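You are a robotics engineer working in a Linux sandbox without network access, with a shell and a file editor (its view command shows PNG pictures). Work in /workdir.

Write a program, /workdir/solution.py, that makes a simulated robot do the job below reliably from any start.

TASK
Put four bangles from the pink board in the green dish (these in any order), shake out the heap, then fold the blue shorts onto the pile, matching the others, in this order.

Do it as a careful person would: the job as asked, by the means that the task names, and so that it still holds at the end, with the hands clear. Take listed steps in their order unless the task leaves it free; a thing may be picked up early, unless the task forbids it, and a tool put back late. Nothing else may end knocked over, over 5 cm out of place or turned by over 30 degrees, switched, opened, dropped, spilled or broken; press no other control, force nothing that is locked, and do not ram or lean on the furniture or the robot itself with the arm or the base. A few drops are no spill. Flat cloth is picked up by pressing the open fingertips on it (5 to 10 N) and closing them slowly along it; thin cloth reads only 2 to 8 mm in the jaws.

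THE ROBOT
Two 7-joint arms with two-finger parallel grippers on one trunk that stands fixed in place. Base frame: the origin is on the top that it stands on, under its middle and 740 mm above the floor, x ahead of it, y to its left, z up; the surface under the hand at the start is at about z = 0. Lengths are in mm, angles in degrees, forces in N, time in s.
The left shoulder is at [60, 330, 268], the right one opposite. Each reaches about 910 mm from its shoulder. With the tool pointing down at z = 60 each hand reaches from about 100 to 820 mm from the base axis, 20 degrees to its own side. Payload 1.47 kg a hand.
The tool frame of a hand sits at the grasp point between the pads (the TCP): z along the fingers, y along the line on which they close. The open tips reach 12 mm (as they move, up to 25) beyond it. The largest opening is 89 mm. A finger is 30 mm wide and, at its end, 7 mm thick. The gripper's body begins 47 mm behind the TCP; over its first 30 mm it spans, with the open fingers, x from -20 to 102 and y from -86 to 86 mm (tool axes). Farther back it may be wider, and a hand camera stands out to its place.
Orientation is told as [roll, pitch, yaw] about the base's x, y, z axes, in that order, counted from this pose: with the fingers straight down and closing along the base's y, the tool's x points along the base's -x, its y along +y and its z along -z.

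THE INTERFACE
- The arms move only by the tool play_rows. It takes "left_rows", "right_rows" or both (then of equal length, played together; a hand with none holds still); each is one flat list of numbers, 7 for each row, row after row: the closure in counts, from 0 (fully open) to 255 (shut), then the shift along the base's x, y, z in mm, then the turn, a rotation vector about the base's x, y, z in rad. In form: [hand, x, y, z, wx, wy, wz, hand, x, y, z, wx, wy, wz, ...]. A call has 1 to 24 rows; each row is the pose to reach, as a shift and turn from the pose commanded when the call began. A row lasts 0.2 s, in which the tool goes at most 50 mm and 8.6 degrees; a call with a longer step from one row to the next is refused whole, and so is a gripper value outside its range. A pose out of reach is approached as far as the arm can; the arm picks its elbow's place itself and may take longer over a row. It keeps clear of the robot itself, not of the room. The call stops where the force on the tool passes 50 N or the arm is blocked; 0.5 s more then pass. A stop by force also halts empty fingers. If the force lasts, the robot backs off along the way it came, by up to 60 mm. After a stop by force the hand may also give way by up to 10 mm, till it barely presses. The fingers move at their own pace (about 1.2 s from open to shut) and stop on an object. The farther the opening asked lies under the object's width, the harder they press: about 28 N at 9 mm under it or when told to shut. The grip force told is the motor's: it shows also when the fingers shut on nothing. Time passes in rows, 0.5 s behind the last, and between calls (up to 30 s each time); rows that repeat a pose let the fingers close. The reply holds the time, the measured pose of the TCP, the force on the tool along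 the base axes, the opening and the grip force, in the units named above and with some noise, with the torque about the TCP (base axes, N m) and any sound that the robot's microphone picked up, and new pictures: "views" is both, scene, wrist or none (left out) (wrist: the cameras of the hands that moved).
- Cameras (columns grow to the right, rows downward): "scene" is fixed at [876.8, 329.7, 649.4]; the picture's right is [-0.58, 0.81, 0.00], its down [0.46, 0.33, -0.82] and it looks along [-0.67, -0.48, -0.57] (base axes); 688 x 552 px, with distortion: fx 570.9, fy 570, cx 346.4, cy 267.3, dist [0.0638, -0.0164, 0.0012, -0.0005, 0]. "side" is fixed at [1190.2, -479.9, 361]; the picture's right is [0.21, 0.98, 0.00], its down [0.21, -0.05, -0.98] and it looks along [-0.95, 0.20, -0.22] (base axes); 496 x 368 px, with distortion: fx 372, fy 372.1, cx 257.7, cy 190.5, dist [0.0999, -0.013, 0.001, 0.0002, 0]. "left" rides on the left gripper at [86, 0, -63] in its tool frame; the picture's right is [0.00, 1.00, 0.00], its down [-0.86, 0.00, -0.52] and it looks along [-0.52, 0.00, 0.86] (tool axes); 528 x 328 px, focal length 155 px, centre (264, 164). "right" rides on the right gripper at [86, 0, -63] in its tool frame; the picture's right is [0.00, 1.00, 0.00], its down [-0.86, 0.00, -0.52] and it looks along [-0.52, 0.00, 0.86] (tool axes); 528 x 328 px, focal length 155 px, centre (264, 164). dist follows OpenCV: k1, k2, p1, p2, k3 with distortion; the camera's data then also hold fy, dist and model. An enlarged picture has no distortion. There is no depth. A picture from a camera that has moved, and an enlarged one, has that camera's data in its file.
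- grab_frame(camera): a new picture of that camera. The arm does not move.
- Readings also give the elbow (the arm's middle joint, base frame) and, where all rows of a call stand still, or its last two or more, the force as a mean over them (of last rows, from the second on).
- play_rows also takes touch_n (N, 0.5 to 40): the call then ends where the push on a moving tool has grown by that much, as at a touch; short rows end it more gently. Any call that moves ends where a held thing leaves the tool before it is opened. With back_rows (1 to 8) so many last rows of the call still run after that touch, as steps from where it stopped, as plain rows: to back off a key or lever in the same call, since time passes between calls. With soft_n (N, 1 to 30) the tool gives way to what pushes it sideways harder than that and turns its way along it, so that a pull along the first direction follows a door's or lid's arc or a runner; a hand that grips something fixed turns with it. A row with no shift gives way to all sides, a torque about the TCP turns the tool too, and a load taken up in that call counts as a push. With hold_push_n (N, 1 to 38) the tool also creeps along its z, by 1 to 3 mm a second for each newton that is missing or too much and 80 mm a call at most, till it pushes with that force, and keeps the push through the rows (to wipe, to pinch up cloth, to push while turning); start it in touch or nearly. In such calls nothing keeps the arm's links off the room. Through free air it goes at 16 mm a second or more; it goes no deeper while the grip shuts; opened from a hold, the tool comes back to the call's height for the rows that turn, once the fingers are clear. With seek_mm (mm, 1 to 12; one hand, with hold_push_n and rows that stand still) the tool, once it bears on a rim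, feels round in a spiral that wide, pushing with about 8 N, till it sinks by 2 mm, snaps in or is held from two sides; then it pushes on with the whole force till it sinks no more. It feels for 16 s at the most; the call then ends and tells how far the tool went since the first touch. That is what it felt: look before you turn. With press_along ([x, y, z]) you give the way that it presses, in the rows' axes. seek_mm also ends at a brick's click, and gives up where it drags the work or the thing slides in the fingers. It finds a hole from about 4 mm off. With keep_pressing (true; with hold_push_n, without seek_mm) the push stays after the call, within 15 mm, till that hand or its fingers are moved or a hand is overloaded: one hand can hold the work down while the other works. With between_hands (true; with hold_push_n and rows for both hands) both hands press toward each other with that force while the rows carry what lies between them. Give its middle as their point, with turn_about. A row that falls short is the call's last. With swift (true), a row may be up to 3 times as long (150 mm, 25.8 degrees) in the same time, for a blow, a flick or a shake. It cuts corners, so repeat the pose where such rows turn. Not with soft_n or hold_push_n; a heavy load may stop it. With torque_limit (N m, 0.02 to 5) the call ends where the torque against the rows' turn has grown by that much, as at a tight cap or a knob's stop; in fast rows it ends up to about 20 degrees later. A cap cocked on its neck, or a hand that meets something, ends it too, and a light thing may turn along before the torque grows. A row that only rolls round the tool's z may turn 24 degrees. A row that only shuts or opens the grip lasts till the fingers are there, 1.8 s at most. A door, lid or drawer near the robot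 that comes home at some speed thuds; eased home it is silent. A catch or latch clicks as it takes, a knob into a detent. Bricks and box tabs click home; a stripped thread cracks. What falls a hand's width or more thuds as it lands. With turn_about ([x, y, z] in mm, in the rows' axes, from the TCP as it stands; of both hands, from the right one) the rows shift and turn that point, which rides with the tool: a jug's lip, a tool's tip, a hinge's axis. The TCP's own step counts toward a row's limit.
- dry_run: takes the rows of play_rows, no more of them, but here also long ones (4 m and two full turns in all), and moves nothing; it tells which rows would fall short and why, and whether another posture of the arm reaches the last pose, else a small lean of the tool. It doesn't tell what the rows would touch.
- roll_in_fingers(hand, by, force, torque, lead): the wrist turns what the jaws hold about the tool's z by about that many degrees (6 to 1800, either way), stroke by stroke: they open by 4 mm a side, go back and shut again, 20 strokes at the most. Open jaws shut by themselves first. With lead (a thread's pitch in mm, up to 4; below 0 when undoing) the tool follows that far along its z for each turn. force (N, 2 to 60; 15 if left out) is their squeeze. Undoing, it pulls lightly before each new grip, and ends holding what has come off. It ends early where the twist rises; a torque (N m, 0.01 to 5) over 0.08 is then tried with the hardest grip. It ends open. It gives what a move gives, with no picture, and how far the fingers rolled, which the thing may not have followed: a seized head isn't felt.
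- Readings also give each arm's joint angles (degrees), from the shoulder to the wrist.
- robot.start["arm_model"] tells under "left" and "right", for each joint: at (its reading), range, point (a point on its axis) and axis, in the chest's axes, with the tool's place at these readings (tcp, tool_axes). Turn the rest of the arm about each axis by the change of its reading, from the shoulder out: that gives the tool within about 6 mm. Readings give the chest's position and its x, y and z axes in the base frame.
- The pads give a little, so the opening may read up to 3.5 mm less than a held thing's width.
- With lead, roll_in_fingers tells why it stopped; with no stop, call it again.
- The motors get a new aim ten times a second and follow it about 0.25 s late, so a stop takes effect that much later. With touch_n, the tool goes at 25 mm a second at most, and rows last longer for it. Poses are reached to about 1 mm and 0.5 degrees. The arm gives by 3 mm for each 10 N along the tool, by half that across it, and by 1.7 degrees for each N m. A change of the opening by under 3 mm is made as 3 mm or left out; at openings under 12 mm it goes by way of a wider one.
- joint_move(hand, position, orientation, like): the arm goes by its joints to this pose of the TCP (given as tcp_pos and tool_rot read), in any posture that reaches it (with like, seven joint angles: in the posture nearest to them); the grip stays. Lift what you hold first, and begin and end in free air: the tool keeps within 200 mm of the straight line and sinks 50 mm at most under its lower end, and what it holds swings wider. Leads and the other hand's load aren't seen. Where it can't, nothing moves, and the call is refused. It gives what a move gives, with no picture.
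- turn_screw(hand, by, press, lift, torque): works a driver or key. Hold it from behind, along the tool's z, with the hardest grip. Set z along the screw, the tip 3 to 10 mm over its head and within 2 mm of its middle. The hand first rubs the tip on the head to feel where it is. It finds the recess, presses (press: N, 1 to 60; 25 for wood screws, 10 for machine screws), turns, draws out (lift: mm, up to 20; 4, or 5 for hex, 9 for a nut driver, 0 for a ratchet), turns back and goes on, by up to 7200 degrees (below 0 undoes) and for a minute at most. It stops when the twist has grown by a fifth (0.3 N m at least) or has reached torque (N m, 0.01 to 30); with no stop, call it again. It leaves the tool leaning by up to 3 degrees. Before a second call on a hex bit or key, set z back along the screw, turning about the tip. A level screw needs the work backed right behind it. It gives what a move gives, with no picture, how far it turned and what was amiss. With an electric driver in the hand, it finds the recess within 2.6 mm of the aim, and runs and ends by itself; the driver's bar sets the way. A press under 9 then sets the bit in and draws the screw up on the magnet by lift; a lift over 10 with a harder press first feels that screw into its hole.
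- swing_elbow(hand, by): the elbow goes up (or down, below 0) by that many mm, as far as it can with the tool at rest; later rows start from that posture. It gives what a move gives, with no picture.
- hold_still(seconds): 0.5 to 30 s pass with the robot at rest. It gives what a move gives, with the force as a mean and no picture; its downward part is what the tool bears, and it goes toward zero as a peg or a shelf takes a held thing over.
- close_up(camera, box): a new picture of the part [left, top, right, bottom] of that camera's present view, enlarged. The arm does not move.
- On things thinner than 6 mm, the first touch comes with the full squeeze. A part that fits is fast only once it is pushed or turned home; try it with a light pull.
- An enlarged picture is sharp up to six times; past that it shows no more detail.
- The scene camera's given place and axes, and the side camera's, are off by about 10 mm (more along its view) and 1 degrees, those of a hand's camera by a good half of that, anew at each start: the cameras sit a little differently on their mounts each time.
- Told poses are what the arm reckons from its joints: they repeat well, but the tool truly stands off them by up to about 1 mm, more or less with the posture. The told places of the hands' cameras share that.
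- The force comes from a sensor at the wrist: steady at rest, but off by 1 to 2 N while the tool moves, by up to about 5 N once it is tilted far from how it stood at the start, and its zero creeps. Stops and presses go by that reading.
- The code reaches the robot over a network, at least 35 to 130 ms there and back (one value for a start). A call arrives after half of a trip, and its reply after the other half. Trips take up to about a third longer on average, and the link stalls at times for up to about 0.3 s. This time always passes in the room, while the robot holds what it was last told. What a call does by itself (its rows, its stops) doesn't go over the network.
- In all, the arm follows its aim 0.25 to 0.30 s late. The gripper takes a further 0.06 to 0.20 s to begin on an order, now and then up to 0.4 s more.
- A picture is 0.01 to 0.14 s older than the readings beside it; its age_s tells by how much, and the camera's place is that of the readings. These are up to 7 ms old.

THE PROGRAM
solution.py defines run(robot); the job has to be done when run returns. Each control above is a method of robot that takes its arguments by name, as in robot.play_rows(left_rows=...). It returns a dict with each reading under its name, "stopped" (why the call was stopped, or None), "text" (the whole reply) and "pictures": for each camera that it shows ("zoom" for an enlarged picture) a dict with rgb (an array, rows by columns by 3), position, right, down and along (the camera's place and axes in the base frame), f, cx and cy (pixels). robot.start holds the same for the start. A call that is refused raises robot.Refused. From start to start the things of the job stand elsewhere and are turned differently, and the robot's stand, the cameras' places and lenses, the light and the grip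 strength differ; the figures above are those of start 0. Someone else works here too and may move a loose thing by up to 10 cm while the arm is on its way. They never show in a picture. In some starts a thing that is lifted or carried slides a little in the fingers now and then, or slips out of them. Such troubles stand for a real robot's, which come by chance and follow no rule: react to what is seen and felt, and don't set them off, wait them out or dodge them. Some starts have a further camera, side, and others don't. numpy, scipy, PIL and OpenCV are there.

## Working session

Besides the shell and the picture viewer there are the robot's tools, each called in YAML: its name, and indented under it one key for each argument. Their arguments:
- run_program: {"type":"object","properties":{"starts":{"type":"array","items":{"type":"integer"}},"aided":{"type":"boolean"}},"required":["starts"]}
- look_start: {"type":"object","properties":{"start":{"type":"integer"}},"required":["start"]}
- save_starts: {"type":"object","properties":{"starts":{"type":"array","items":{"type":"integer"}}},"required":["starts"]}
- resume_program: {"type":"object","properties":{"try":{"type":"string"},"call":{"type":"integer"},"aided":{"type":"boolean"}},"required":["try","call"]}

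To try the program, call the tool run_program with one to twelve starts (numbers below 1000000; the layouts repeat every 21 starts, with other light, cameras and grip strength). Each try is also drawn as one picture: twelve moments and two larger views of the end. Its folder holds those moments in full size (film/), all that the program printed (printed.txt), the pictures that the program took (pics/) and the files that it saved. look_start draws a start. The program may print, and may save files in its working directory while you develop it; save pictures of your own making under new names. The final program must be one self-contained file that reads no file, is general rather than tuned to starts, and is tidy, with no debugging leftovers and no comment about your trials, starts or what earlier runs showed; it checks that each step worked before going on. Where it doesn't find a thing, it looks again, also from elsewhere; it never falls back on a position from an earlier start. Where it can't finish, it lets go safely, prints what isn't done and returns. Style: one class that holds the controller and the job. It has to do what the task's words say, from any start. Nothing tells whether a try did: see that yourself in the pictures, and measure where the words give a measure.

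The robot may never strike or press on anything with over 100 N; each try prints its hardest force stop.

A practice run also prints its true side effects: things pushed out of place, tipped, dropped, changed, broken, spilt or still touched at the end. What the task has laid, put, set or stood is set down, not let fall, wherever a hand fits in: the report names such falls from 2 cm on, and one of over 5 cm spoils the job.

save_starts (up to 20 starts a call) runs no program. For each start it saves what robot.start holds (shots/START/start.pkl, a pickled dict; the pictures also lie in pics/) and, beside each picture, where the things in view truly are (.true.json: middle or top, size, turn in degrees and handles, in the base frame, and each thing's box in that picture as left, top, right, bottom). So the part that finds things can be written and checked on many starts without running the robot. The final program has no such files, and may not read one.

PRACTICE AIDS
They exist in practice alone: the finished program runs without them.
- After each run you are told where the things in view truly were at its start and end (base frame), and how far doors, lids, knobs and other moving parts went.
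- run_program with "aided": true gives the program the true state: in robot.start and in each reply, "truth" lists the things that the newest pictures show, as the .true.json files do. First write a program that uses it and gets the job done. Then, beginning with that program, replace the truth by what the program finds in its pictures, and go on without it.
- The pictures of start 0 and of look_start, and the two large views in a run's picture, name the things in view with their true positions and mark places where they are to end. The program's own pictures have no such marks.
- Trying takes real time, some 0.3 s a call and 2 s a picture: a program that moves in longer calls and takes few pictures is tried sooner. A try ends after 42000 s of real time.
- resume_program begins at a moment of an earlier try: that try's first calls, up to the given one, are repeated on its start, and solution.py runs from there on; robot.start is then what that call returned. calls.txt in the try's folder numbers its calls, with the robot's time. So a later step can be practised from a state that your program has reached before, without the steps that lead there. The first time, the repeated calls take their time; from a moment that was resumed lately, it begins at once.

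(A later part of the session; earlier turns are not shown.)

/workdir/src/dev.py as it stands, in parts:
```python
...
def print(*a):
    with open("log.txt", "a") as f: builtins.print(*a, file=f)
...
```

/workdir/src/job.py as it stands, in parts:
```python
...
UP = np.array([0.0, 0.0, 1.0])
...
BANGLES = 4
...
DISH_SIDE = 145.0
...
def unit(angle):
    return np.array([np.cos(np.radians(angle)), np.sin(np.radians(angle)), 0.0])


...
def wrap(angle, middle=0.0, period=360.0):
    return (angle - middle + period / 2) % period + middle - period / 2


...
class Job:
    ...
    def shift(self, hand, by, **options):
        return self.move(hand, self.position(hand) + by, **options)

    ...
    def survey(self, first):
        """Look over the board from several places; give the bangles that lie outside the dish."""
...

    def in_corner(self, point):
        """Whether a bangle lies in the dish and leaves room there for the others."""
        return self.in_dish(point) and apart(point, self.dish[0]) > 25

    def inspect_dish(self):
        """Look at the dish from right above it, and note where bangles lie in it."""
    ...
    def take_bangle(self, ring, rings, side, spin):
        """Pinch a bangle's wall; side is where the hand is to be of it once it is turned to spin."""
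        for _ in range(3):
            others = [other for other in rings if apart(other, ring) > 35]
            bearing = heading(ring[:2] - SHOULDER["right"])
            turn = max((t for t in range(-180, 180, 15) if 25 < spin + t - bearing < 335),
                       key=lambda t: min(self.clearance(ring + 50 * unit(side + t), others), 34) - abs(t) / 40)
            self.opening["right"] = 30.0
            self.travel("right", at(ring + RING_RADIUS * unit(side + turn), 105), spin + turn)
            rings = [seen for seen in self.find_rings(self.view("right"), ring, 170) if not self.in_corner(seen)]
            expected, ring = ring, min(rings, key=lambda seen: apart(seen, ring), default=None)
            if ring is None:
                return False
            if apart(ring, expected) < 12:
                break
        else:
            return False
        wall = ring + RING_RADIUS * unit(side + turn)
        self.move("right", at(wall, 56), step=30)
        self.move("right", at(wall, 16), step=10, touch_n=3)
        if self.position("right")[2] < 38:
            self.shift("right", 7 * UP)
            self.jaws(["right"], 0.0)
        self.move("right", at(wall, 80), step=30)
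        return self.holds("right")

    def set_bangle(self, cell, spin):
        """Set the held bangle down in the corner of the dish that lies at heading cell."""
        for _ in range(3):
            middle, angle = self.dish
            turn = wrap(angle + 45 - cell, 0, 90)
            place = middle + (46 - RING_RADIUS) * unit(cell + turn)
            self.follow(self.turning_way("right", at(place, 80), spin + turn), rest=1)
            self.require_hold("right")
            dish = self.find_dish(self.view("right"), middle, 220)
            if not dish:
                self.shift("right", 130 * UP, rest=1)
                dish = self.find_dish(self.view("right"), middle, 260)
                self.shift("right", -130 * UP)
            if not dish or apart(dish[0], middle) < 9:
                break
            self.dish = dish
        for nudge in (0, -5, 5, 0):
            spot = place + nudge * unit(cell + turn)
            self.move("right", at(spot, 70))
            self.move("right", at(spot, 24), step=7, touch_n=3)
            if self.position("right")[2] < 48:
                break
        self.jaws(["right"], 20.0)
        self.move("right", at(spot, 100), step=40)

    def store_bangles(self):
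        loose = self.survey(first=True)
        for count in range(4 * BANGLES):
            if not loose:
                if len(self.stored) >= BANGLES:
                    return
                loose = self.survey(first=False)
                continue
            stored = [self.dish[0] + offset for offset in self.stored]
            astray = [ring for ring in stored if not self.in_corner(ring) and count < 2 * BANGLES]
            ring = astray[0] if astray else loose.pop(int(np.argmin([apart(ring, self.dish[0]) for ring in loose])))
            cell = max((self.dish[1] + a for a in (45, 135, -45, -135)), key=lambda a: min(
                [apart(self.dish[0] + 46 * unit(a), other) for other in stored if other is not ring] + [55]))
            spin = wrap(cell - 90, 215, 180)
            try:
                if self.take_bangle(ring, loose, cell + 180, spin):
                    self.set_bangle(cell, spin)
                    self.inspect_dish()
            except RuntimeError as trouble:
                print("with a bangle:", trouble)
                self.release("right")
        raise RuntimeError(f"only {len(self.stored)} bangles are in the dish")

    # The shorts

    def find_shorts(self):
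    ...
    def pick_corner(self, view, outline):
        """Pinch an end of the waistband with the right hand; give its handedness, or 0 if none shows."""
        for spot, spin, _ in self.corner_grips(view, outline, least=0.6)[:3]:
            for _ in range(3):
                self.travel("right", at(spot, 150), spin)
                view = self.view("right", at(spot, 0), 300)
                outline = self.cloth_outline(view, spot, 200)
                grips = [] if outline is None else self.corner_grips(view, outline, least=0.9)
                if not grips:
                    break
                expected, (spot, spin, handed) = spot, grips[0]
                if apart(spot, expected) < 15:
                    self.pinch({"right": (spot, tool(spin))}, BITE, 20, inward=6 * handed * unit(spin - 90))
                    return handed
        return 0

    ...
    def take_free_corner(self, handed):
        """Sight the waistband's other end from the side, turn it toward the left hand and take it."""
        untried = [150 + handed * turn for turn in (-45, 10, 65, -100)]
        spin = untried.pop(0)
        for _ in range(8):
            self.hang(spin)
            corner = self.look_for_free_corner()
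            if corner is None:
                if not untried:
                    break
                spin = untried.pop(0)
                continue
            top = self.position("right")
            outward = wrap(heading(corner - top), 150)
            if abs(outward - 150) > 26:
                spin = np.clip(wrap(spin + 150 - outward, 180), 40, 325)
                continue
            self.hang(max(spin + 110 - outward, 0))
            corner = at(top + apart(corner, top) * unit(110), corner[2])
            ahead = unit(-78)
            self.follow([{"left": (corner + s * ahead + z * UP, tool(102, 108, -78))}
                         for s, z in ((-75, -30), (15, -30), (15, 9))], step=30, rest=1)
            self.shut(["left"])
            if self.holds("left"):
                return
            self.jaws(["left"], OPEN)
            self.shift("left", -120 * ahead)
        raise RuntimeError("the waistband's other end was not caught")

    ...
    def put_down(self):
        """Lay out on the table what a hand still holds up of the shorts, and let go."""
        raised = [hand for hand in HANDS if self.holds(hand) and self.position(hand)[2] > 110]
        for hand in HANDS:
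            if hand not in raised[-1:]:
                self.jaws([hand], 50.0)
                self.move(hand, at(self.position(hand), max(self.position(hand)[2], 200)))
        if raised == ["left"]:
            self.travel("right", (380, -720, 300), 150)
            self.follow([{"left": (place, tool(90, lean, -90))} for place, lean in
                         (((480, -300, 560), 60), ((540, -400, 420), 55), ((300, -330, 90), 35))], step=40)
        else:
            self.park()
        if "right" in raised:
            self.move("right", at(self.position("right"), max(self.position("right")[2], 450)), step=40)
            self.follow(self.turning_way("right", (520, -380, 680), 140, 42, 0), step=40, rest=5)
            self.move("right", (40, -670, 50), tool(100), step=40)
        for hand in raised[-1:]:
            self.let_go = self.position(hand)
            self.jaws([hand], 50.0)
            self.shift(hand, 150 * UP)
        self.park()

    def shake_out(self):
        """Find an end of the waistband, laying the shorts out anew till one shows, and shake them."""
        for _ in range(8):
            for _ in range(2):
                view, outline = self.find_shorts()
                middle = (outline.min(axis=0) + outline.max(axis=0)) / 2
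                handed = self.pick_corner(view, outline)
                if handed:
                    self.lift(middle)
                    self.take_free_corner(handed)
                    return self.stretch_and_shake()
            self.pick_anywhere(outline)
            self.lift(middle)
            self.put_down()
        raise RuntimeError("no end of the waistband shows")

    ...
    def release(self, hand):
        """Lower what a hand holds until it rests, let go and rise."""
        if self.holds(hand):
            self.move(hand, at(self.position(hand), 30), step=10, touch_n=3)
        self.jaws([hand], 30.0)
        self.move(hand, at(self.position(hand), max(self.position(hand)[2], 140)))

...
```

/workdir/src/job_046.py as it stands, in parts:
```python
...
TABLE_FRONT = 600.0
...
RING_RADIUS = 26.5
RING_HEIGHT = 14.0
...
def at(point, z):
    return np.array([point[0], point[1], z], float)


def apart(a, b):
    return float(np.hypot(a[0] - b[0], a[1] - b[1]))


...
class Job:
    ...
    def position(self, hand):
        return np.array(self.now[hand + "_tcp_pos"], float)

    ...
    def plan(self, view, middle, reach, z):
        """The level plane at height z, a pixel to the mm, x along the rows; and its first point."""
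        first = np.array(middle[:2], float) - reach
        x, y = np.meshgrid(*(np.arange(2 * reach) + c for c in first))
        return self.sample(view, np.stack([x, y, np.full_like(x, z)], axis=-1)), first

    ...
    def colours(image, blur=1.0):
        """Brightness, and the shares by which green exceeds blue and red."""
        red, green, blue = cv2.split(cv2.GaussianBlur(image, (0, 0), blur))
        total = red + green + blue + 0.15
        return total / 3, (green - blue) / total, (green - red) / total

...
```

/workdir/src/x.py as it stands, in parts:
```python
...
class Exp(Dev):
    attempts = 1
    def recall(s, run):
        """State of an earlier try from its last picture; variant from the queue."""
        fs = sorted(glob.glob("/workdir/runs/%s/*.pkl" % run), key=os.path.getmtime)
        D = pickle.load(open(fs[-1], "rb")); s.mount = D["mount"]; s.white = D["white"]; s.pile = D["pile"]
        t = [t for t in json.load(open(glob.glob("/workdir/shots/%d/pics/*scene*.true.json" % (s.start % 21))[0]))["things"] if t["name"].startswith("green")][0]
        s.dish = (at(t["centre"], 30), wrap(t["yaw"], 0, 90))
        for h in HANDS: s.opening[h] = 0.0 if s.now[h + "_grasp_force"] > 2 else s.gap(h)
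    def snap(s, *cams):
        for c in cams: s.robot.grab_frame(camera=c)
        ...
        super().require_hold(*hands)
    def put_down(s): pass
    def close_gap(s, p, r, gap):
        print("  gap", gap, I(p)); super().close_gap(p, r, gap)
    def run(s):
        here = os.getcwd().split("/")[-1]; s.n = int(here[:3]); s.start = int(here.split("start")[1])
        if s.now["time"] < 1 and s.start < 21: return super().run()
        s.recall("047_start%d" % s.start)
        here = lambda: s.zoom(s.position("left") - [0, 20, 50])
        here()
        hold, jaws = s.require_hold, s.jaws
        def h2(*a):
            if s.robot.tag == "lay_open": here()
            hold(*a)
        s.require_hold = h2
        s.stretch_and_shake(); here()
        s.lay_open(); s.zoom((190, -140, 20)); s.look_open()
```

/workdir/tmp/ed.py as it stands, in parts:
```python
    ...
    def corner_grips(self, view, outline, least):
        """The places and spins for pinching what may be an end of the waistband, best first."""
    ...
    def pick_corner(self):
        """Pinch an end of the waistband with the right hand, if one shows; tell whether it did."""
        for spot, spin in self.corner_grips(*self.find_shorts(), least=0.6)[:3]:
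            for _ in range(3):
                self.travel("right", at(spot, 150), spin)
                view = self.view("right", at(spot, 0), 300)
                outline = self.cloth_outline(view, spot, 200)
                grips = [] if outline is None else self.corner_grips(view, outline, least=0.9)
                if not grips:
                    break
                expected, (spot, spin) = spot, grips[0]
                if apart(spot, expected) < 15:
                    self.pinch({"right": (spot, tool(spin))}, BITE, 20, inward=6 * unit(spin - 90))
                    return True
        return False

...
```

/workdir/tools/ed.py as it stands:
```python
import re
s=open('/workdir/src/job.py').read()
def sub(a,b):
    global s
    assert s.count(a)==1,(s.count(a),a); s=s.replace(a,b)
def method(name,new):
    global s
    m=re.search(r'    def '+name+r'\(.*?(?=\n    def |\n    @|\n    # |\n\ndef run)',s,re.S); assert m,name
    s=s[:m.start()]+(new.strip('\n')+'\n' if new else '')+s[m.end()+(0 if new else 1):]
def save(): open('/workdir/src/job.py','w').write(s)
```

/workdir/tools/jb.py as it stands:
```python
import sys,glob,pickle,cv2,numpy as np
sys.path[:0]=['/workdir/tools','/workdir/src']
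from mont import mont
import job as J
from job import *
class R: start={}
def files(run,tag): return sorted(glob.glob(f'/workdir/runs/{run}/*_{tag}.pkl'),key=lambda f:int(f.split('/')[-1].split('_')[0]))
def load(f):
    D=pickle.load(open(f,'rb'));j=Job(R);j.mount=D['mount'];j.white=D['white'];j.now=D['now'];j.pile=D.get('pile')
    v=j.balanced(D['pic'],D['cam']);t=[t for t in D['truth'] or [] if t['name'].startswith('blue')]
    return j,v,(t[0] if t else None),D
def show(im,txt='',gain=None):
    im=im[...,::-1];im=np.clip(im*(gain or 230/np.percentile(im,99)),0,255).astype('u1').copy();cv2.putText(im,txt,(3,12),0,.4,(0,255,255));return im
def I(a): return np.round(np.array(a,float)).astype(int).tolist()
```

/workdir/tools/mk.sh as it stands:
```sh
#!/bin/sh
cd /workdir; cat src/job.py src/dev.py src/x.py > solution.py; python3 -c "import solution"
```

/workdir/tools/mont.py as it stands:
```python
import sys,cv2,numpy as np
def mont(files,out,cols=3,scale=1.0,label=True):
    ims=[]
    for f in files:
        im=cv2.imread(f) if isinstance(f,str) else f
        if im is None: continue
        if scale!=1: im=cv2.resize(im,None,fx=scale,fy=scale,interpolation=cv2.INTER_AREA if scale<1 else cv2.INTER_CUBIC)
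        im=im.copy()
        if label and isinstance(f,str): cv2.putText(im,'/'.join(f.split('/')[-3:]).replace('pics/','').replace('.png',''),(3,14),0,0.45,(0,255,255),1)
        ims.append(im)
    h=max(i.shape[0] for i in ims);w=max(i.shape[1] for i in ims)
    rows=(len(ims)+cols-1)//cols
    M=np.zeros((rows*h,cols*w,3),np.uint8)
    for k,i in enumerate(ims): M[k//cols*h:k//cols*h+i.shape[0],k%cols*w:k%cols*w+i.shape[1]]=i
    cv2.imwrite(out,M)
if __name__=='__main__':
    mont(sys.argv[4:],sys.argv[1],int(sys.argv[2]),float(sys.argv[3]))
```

View /workdir/tmp/a.png

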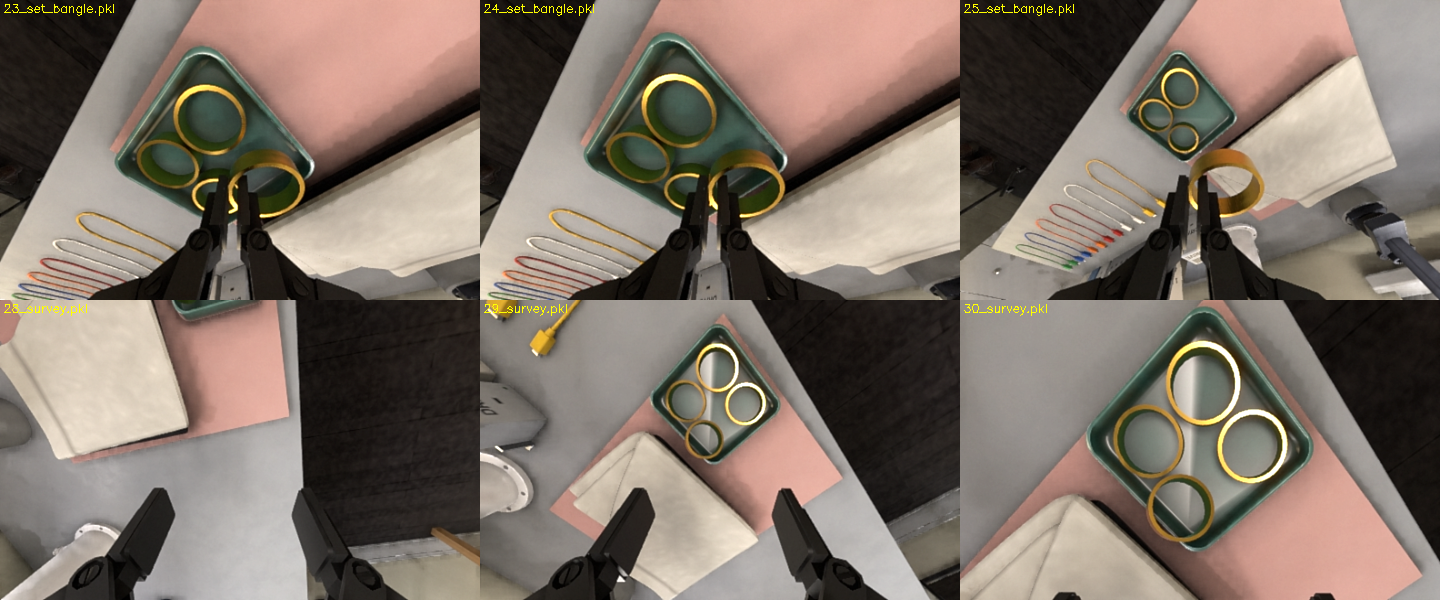

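```bash
cd /workdir && grep -h "  corners" runs/03[2-4]*/log.txt runs/042*/log.txt runs/047_start{0,1,4,6,12,13}/log.txt | python3 -c "
import sys,re
v=[]
for l in sys.stdin:
    c=eval(l.split('corners')[1]);v+=[x[0] for x in c if abs(x[1][0])<20 and abs(x[1][1])<20 and x[0]>0]
print(sorted(v)[:14],len(v))"
python3 - <<'E'
import sys;sys.path[:0]=['tools']
from ed import *
method("find_rings",'''
    def find_rings(self, view, middle, reach):
        """The middles of the golden rings; what belongs to one ring does not count toward another."""
        image, first = self.plan(view, middle, reach, RING_HEIGHT)
        light, over_blue, over_red = self.colours(image)
        gold = np.clip((over_blue - 0.045) / 0.04, 0, 1) * (light > 0.2) * (over_red < 0.01)
        gold = gold.astype(np.float32)
        off = np.abs(np.hypot(*np.mgrid[-40:41, -40:41]) - RING_RADIUS)
        line, band = (kernel / kernel.sum() for kernel in (1.0 * (off < 0.6), np.exp(-off ** 2 / 50)))
        hollow = cv2.blur(gold, (11, 11)) < 0.5
        rings = []
        while True:
            wide = cv2.dilate(gold, cv2.getStructuringElement(cv2.MORPH_ELLIPSE, (9, 9)))
            match = cv2.filter2D(gold, -1, band) * (cv2.filter2D(wide, -1, line) > 0.7) * hollow
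            if match.max() < 0.15:
                return [ring for ring in rings if ring[0] < TABLE_FRONT]
            place = cv2.minMaxLoc(match)[3]
            rings.append(at(first + place, RING_HEIGHT))
            cv2.circle(gold, place, int(RING_RADIUS), 0, 11)
            hollow[max(place[1] - 14, 0):place[1] + 15, max(place[0] - 14, 0):place[0] + 15] = False
''')
save()
E
cat > tmp/t7.py <<'E'
import sys;sys.path[:0]=['/workdir/tools']
from jb import *
import job_046,time,collections
C=collections.Counter();E=[]
for run in ('042','047'):
  for d in sorted(glob.glob(f'/workdir/runs/{run}_start*')):
    for f in glob.glob(d+'/*_survey.pkl')+glob.glob(d+'/*_take_bangle.pkl')+glob.glob(d+'/*_store_bangles.pkl'):
        j,v,t,D=load(f);B=[np.array(t['centre'],float) for t in D['truth'] if t['name']=='bangle']
        mid,reach=((380,-200),450) if v['focal']<160 and 'survey' in f else (j.position('right')[:2]+[20,0],170)
        old=job_046.Job.find_rings(j,v,mid,reach);new=j.find_rings(v,mid,reach)
        for name,R in (('old',old),('new',new)):
            good=[r for r in R if B and min(apart(r,b) for b in B)<14];C[name,'good']+=len(good);C[name,'false']+=len(R)-len(good)
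            if name=='new':
                E+=[min(apart(r,b) for b in B) for r in good]
                if len(R)-len(good) or len(new)<len(old): print(f[14:],len(old),len(new),[I(r[:2]) for r in R if not any(r is g for g in good)])
print(C,np.percentile(E,[50,95,100]))
E
python3 tmp/t7.py | tail -30
```

```text
[1.44, 1.45, 1.48, 1.56, 1.56, 1.59, 1.6, 1.68, 1.68, 1.69, 1.74, 1.75, 1.76, 1.79] 108
042_start18/06_survey.pkl 2 3 [[542, -186]]
042_start18/03_survey.pkl 4 4 [[548, -115]]
042_start18/02_survey.pkl 4 4 [[463, -113], [551, -117], [556, -202], [457, -333]]
042_start18/10_store_bangles.pkl 2 3 [[542, -186]]
042_start18/11_store_bangles.pkl 2 3 [[543, -187]]
042_start18/15_store_bangles.pkl 2 3 [[544, -187]]
042_start18/14_store_bangles.pkl 2 3 [[542, -186]]
042_start2/28_take_bangle.pkl 2 2 [[513, -13]]
042_start3/12_take_bangle.pkl 2 3 [[412, -105]]
042_start4/04_survey.pkl 4 4 [[418, 49]]
042_start4/03_survey.pkl 4 4 [[558, 55], [531, -33]]
042_start4/02_survey.pkl 4 4 [[565, 60], [438, 51], [537, -31]]
042_start4/12_take_bangle.pkl 3 2 []
042_start8/26_survey.pkl 4 4 [[496, 74], [488, 137], [424, 130]]
042_start8/16_store_bangles.pkl 2 3 [[546, -127]]
042_start8/10_store_bangles.pkl 2 3 [[545, -127]]
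042_start8/11_store_bangles.pkl 2 3 [[547, -128]]
042_start8/15_store_bangles.pkl 2 3 [[548, -127]]
047_start1/12_take_bangle.pkl 4 3 []
047_start1/07_take_bangle.pkl 4 3 []
047_start12/04_survey.pkl 4 4 [[428, -328]]
047_start12/02_survey.pkl 3 3 [[573, -132]]
047_start13/23_survey.pkl 4 4 [[488, 203], [498, 140], [424, 197]]
047_start23/04_survey.pkl 4 4 [[471, -347]]
047_start26/05_survey.pkl 4 3 []
047_start4/03_survey.pkl 4 4 [[558, 54]]
047_start4/02_survey.pkl 4 4 [[565, 60], [537, -31], [438, 51]]
047_start4/13_take_bangle.pkl 3 2 []
047_start6/26_survey.pkl 4 4 [[430, 170], [515, 161], [510, 223], [446, 224]]
Counter({('new', 'good'): 1021, ('old', 'good'): 972, ('new', 'false'): 48, ('old', 'false'): 47}) [ 3.86264158 11.         13.92838828]
```

```bash
cd /workdir && cat > tmp/t8.py <<'E'
import sys;sys.path[:0]=['/workdir/tools']
from jb import *
import job_046
ims=[]
for f in '042_start4/12_take_bangle 047_start1/12_take_bangle 047_start26/05_survey 047_start6/30_survey 042_start3/12_take_bangle 042_start8/16_store_bangles'.split():
    j,v,t,D=load(f'/workdir/runs/{f}.pkl');mid,reach=j.position('right')[:2]+[20,0],170
    im,first=j.plan(v,mid,reach,14);im=show(im,f)
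    for r in job_046.Job.find_rings(j,v,mid,reach): cv2.circle(im,tuple(I(r[:2]-first)),6,(0,0,255),1)
    for r in j.find_rings(v,mid,reach): cv2.circle(im,tuple(I(r[:2]-first)),3,(255,0,0),-1)
    ims.append(im)
mont(ims,'/workdir/tmp/a.png',3)
E
python3 tmp/t8.py
```

```text
(no output)
```

View /workdir/tmp/a.png

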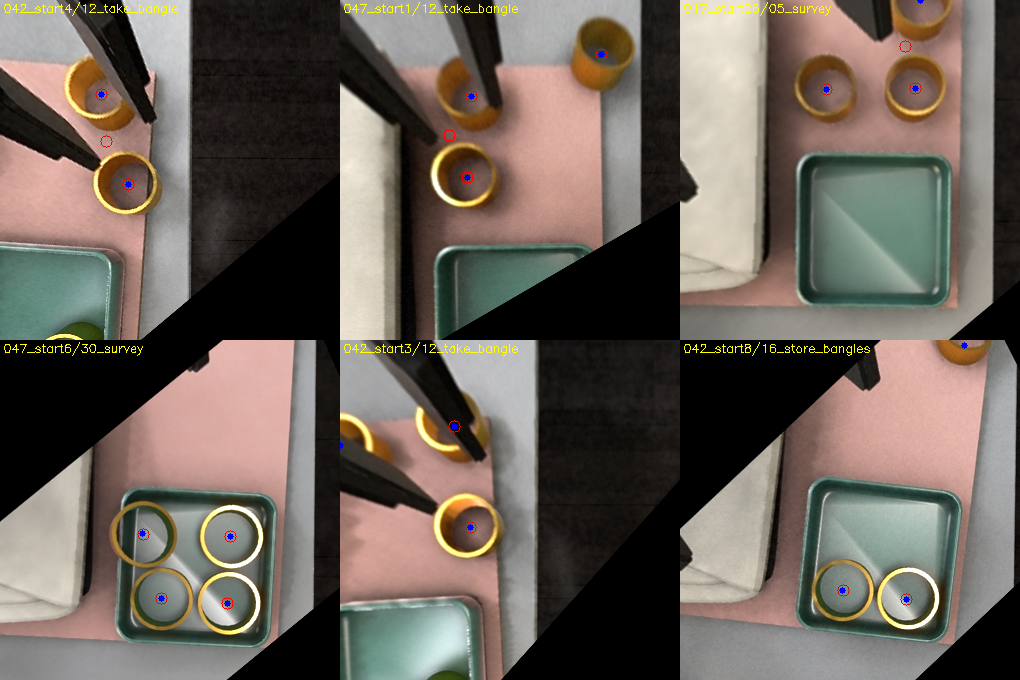

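```bash
cd /workdir && python3 - <<'E'
import sys;sys.path[:0]=['tools']
from ed import *
sub('''            match = cv2.filter2D(gold, -1, band) * (cv2.filter2D(wide, -1, line) > 0.7) * hollow
''','''            match, closed = (cv2.filter2D(source, -1, kernel, borderType=cv2.BORDER_CONSTANT)
                             for source, kernel in ((gold, band), (wide, line)))
            match *= hollow & (closed > 0.7)
''')
method("in_dish",'''
    def in_dish(self, point, margin=0.0):
        middle, angle = self.dish
        return max(abs((point - middle) @ unit(angle + a)) for a in (0, 90)) < DISH_SIDE / 2 - margin
''')
method("in_corner",'''
    def seated(self, ring):
        """Whether a bangle lies flat in the dish and leaves room there for the others."""
        return self.in_dish(ring, RING_RADIUS + 2) and apart(ring, self.dish[0]) > 25
''')
sub("if not self.in_corner(seen)]","if not self.seated(seen)]")
sub('''            if not dish:
                self.shift("right", 130 * UP, rest=1)''','''            if not dish or apart(dish[0], middle) > 16:
                self.shift("right", 130 * UP, rest=1)''')
sub("if not dish or apart(dish[0], middle) < 9:","if not dish or apart(dish[0], middle) < 16:")
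method("store_bangles",'''
    def store_bangles(self):
        loose = self.survey(first=True)
        for count in range(5 * BANGLES):
            middle, angle = self.dish
            stored = [middle + offset for offset in self.stored]
            astray = [ring for ring in stored if not self.seated(ring) and count < 3 * BANGLES]
            if len(stored) >= BANGLES and not astray:
                return
            if not astray and not loose:
                loose = self.survey(first=False)
                continue
            ring = astray[0] if astray else loose.pop(int(np.argmin([apart(ring, middle) for ring in loose])))
            cell = max((angle + a for a in (45, 135, -45, -135)), key=lambda a: min(
                [apart(middle + 46 * unit(a), other) for other in stored if other is not ring] + [55]))
            spin = wrap(cell - 90, 215, 180)
            try:
                if self.take_bangle(ring, loose, cell + 180, spin):
                    self.set_bangle(cell, spin)
            except (RuntimeError, self.robot.Refused) as trouble:
                print("with a bangle:", trouble)
                self.release("right")
            self.inspect_dish()
        raise RuntimeError(f"only {len(self.stored)} bangles are in the dish")
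''')
sub("self.corner_grips(view, outline, least=0.6)[:3]","self.corner_grips(view, outline, least=0.8)[:3]")
sub("least=0.9)","least=1.15)")
sub("(520, -380, 680), 140, 42, 0)","(435, -400, 680), 140, 35, 0)")
sub("(40, -670, 50)","(-10, -680, 50)")
sub('''                if handed:
''','''                if handed:
                    self.let_go = None
''')
sub("for s, z in ((-75, -30), (15, -30), (15, 9))]","for s, z in ((-75, -30), (self.depth, -30), (self.depth, self.rise))]")
save()
E
grep -h "stored" runs/04[27]*/log.txt | python3 -c "
import sys,numpy as np
v=[max(abs(x),abs(y)) for l in sys.stdin for x,y in eval(l.split('stored')[1])];print(np.percentile(v,[50,90,99]),sorted(v)[-8:])"
python3 - <<'E'
s=open('src/x0.py').read()
s=s.replace("    def put_down(s): pass\n","").replace("    attempts = 1\n","    attempts = 1; depth = 5; rise = 12\n")
s=s[:s.index('        if s.now["time"] < 1 and')]
open('src/x0.py','w').write(s)
open('src/x.py','w').write(s+'''        V = [2, 3, 8, 11, 14, 18, 5, 7]
        if s.start in V:
            k = V.index(s.start); s.depth = (1, 8)[k % 2]; s.rise = (9, 17)[k // 2 % 2]; s.put_down = lambda: None; print("variant", s.depth, s.rise)
            return super().run()
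        s.attempts = 4
        name = {9: "halve", 10: "slide_aside", 15: "measure_folded", 16: "take_free_corner"}[s.start]
        def fail(*a):
            delattr(s, name); raise RuntimeError("forced at " + name)
        setattr(s, name, fail)
        super().run()
''')
E
sh tools/mk.sh
```

```text
[35. 39. 42.] [40, 40, 41, 41, 41, 42, 42, 54]
```

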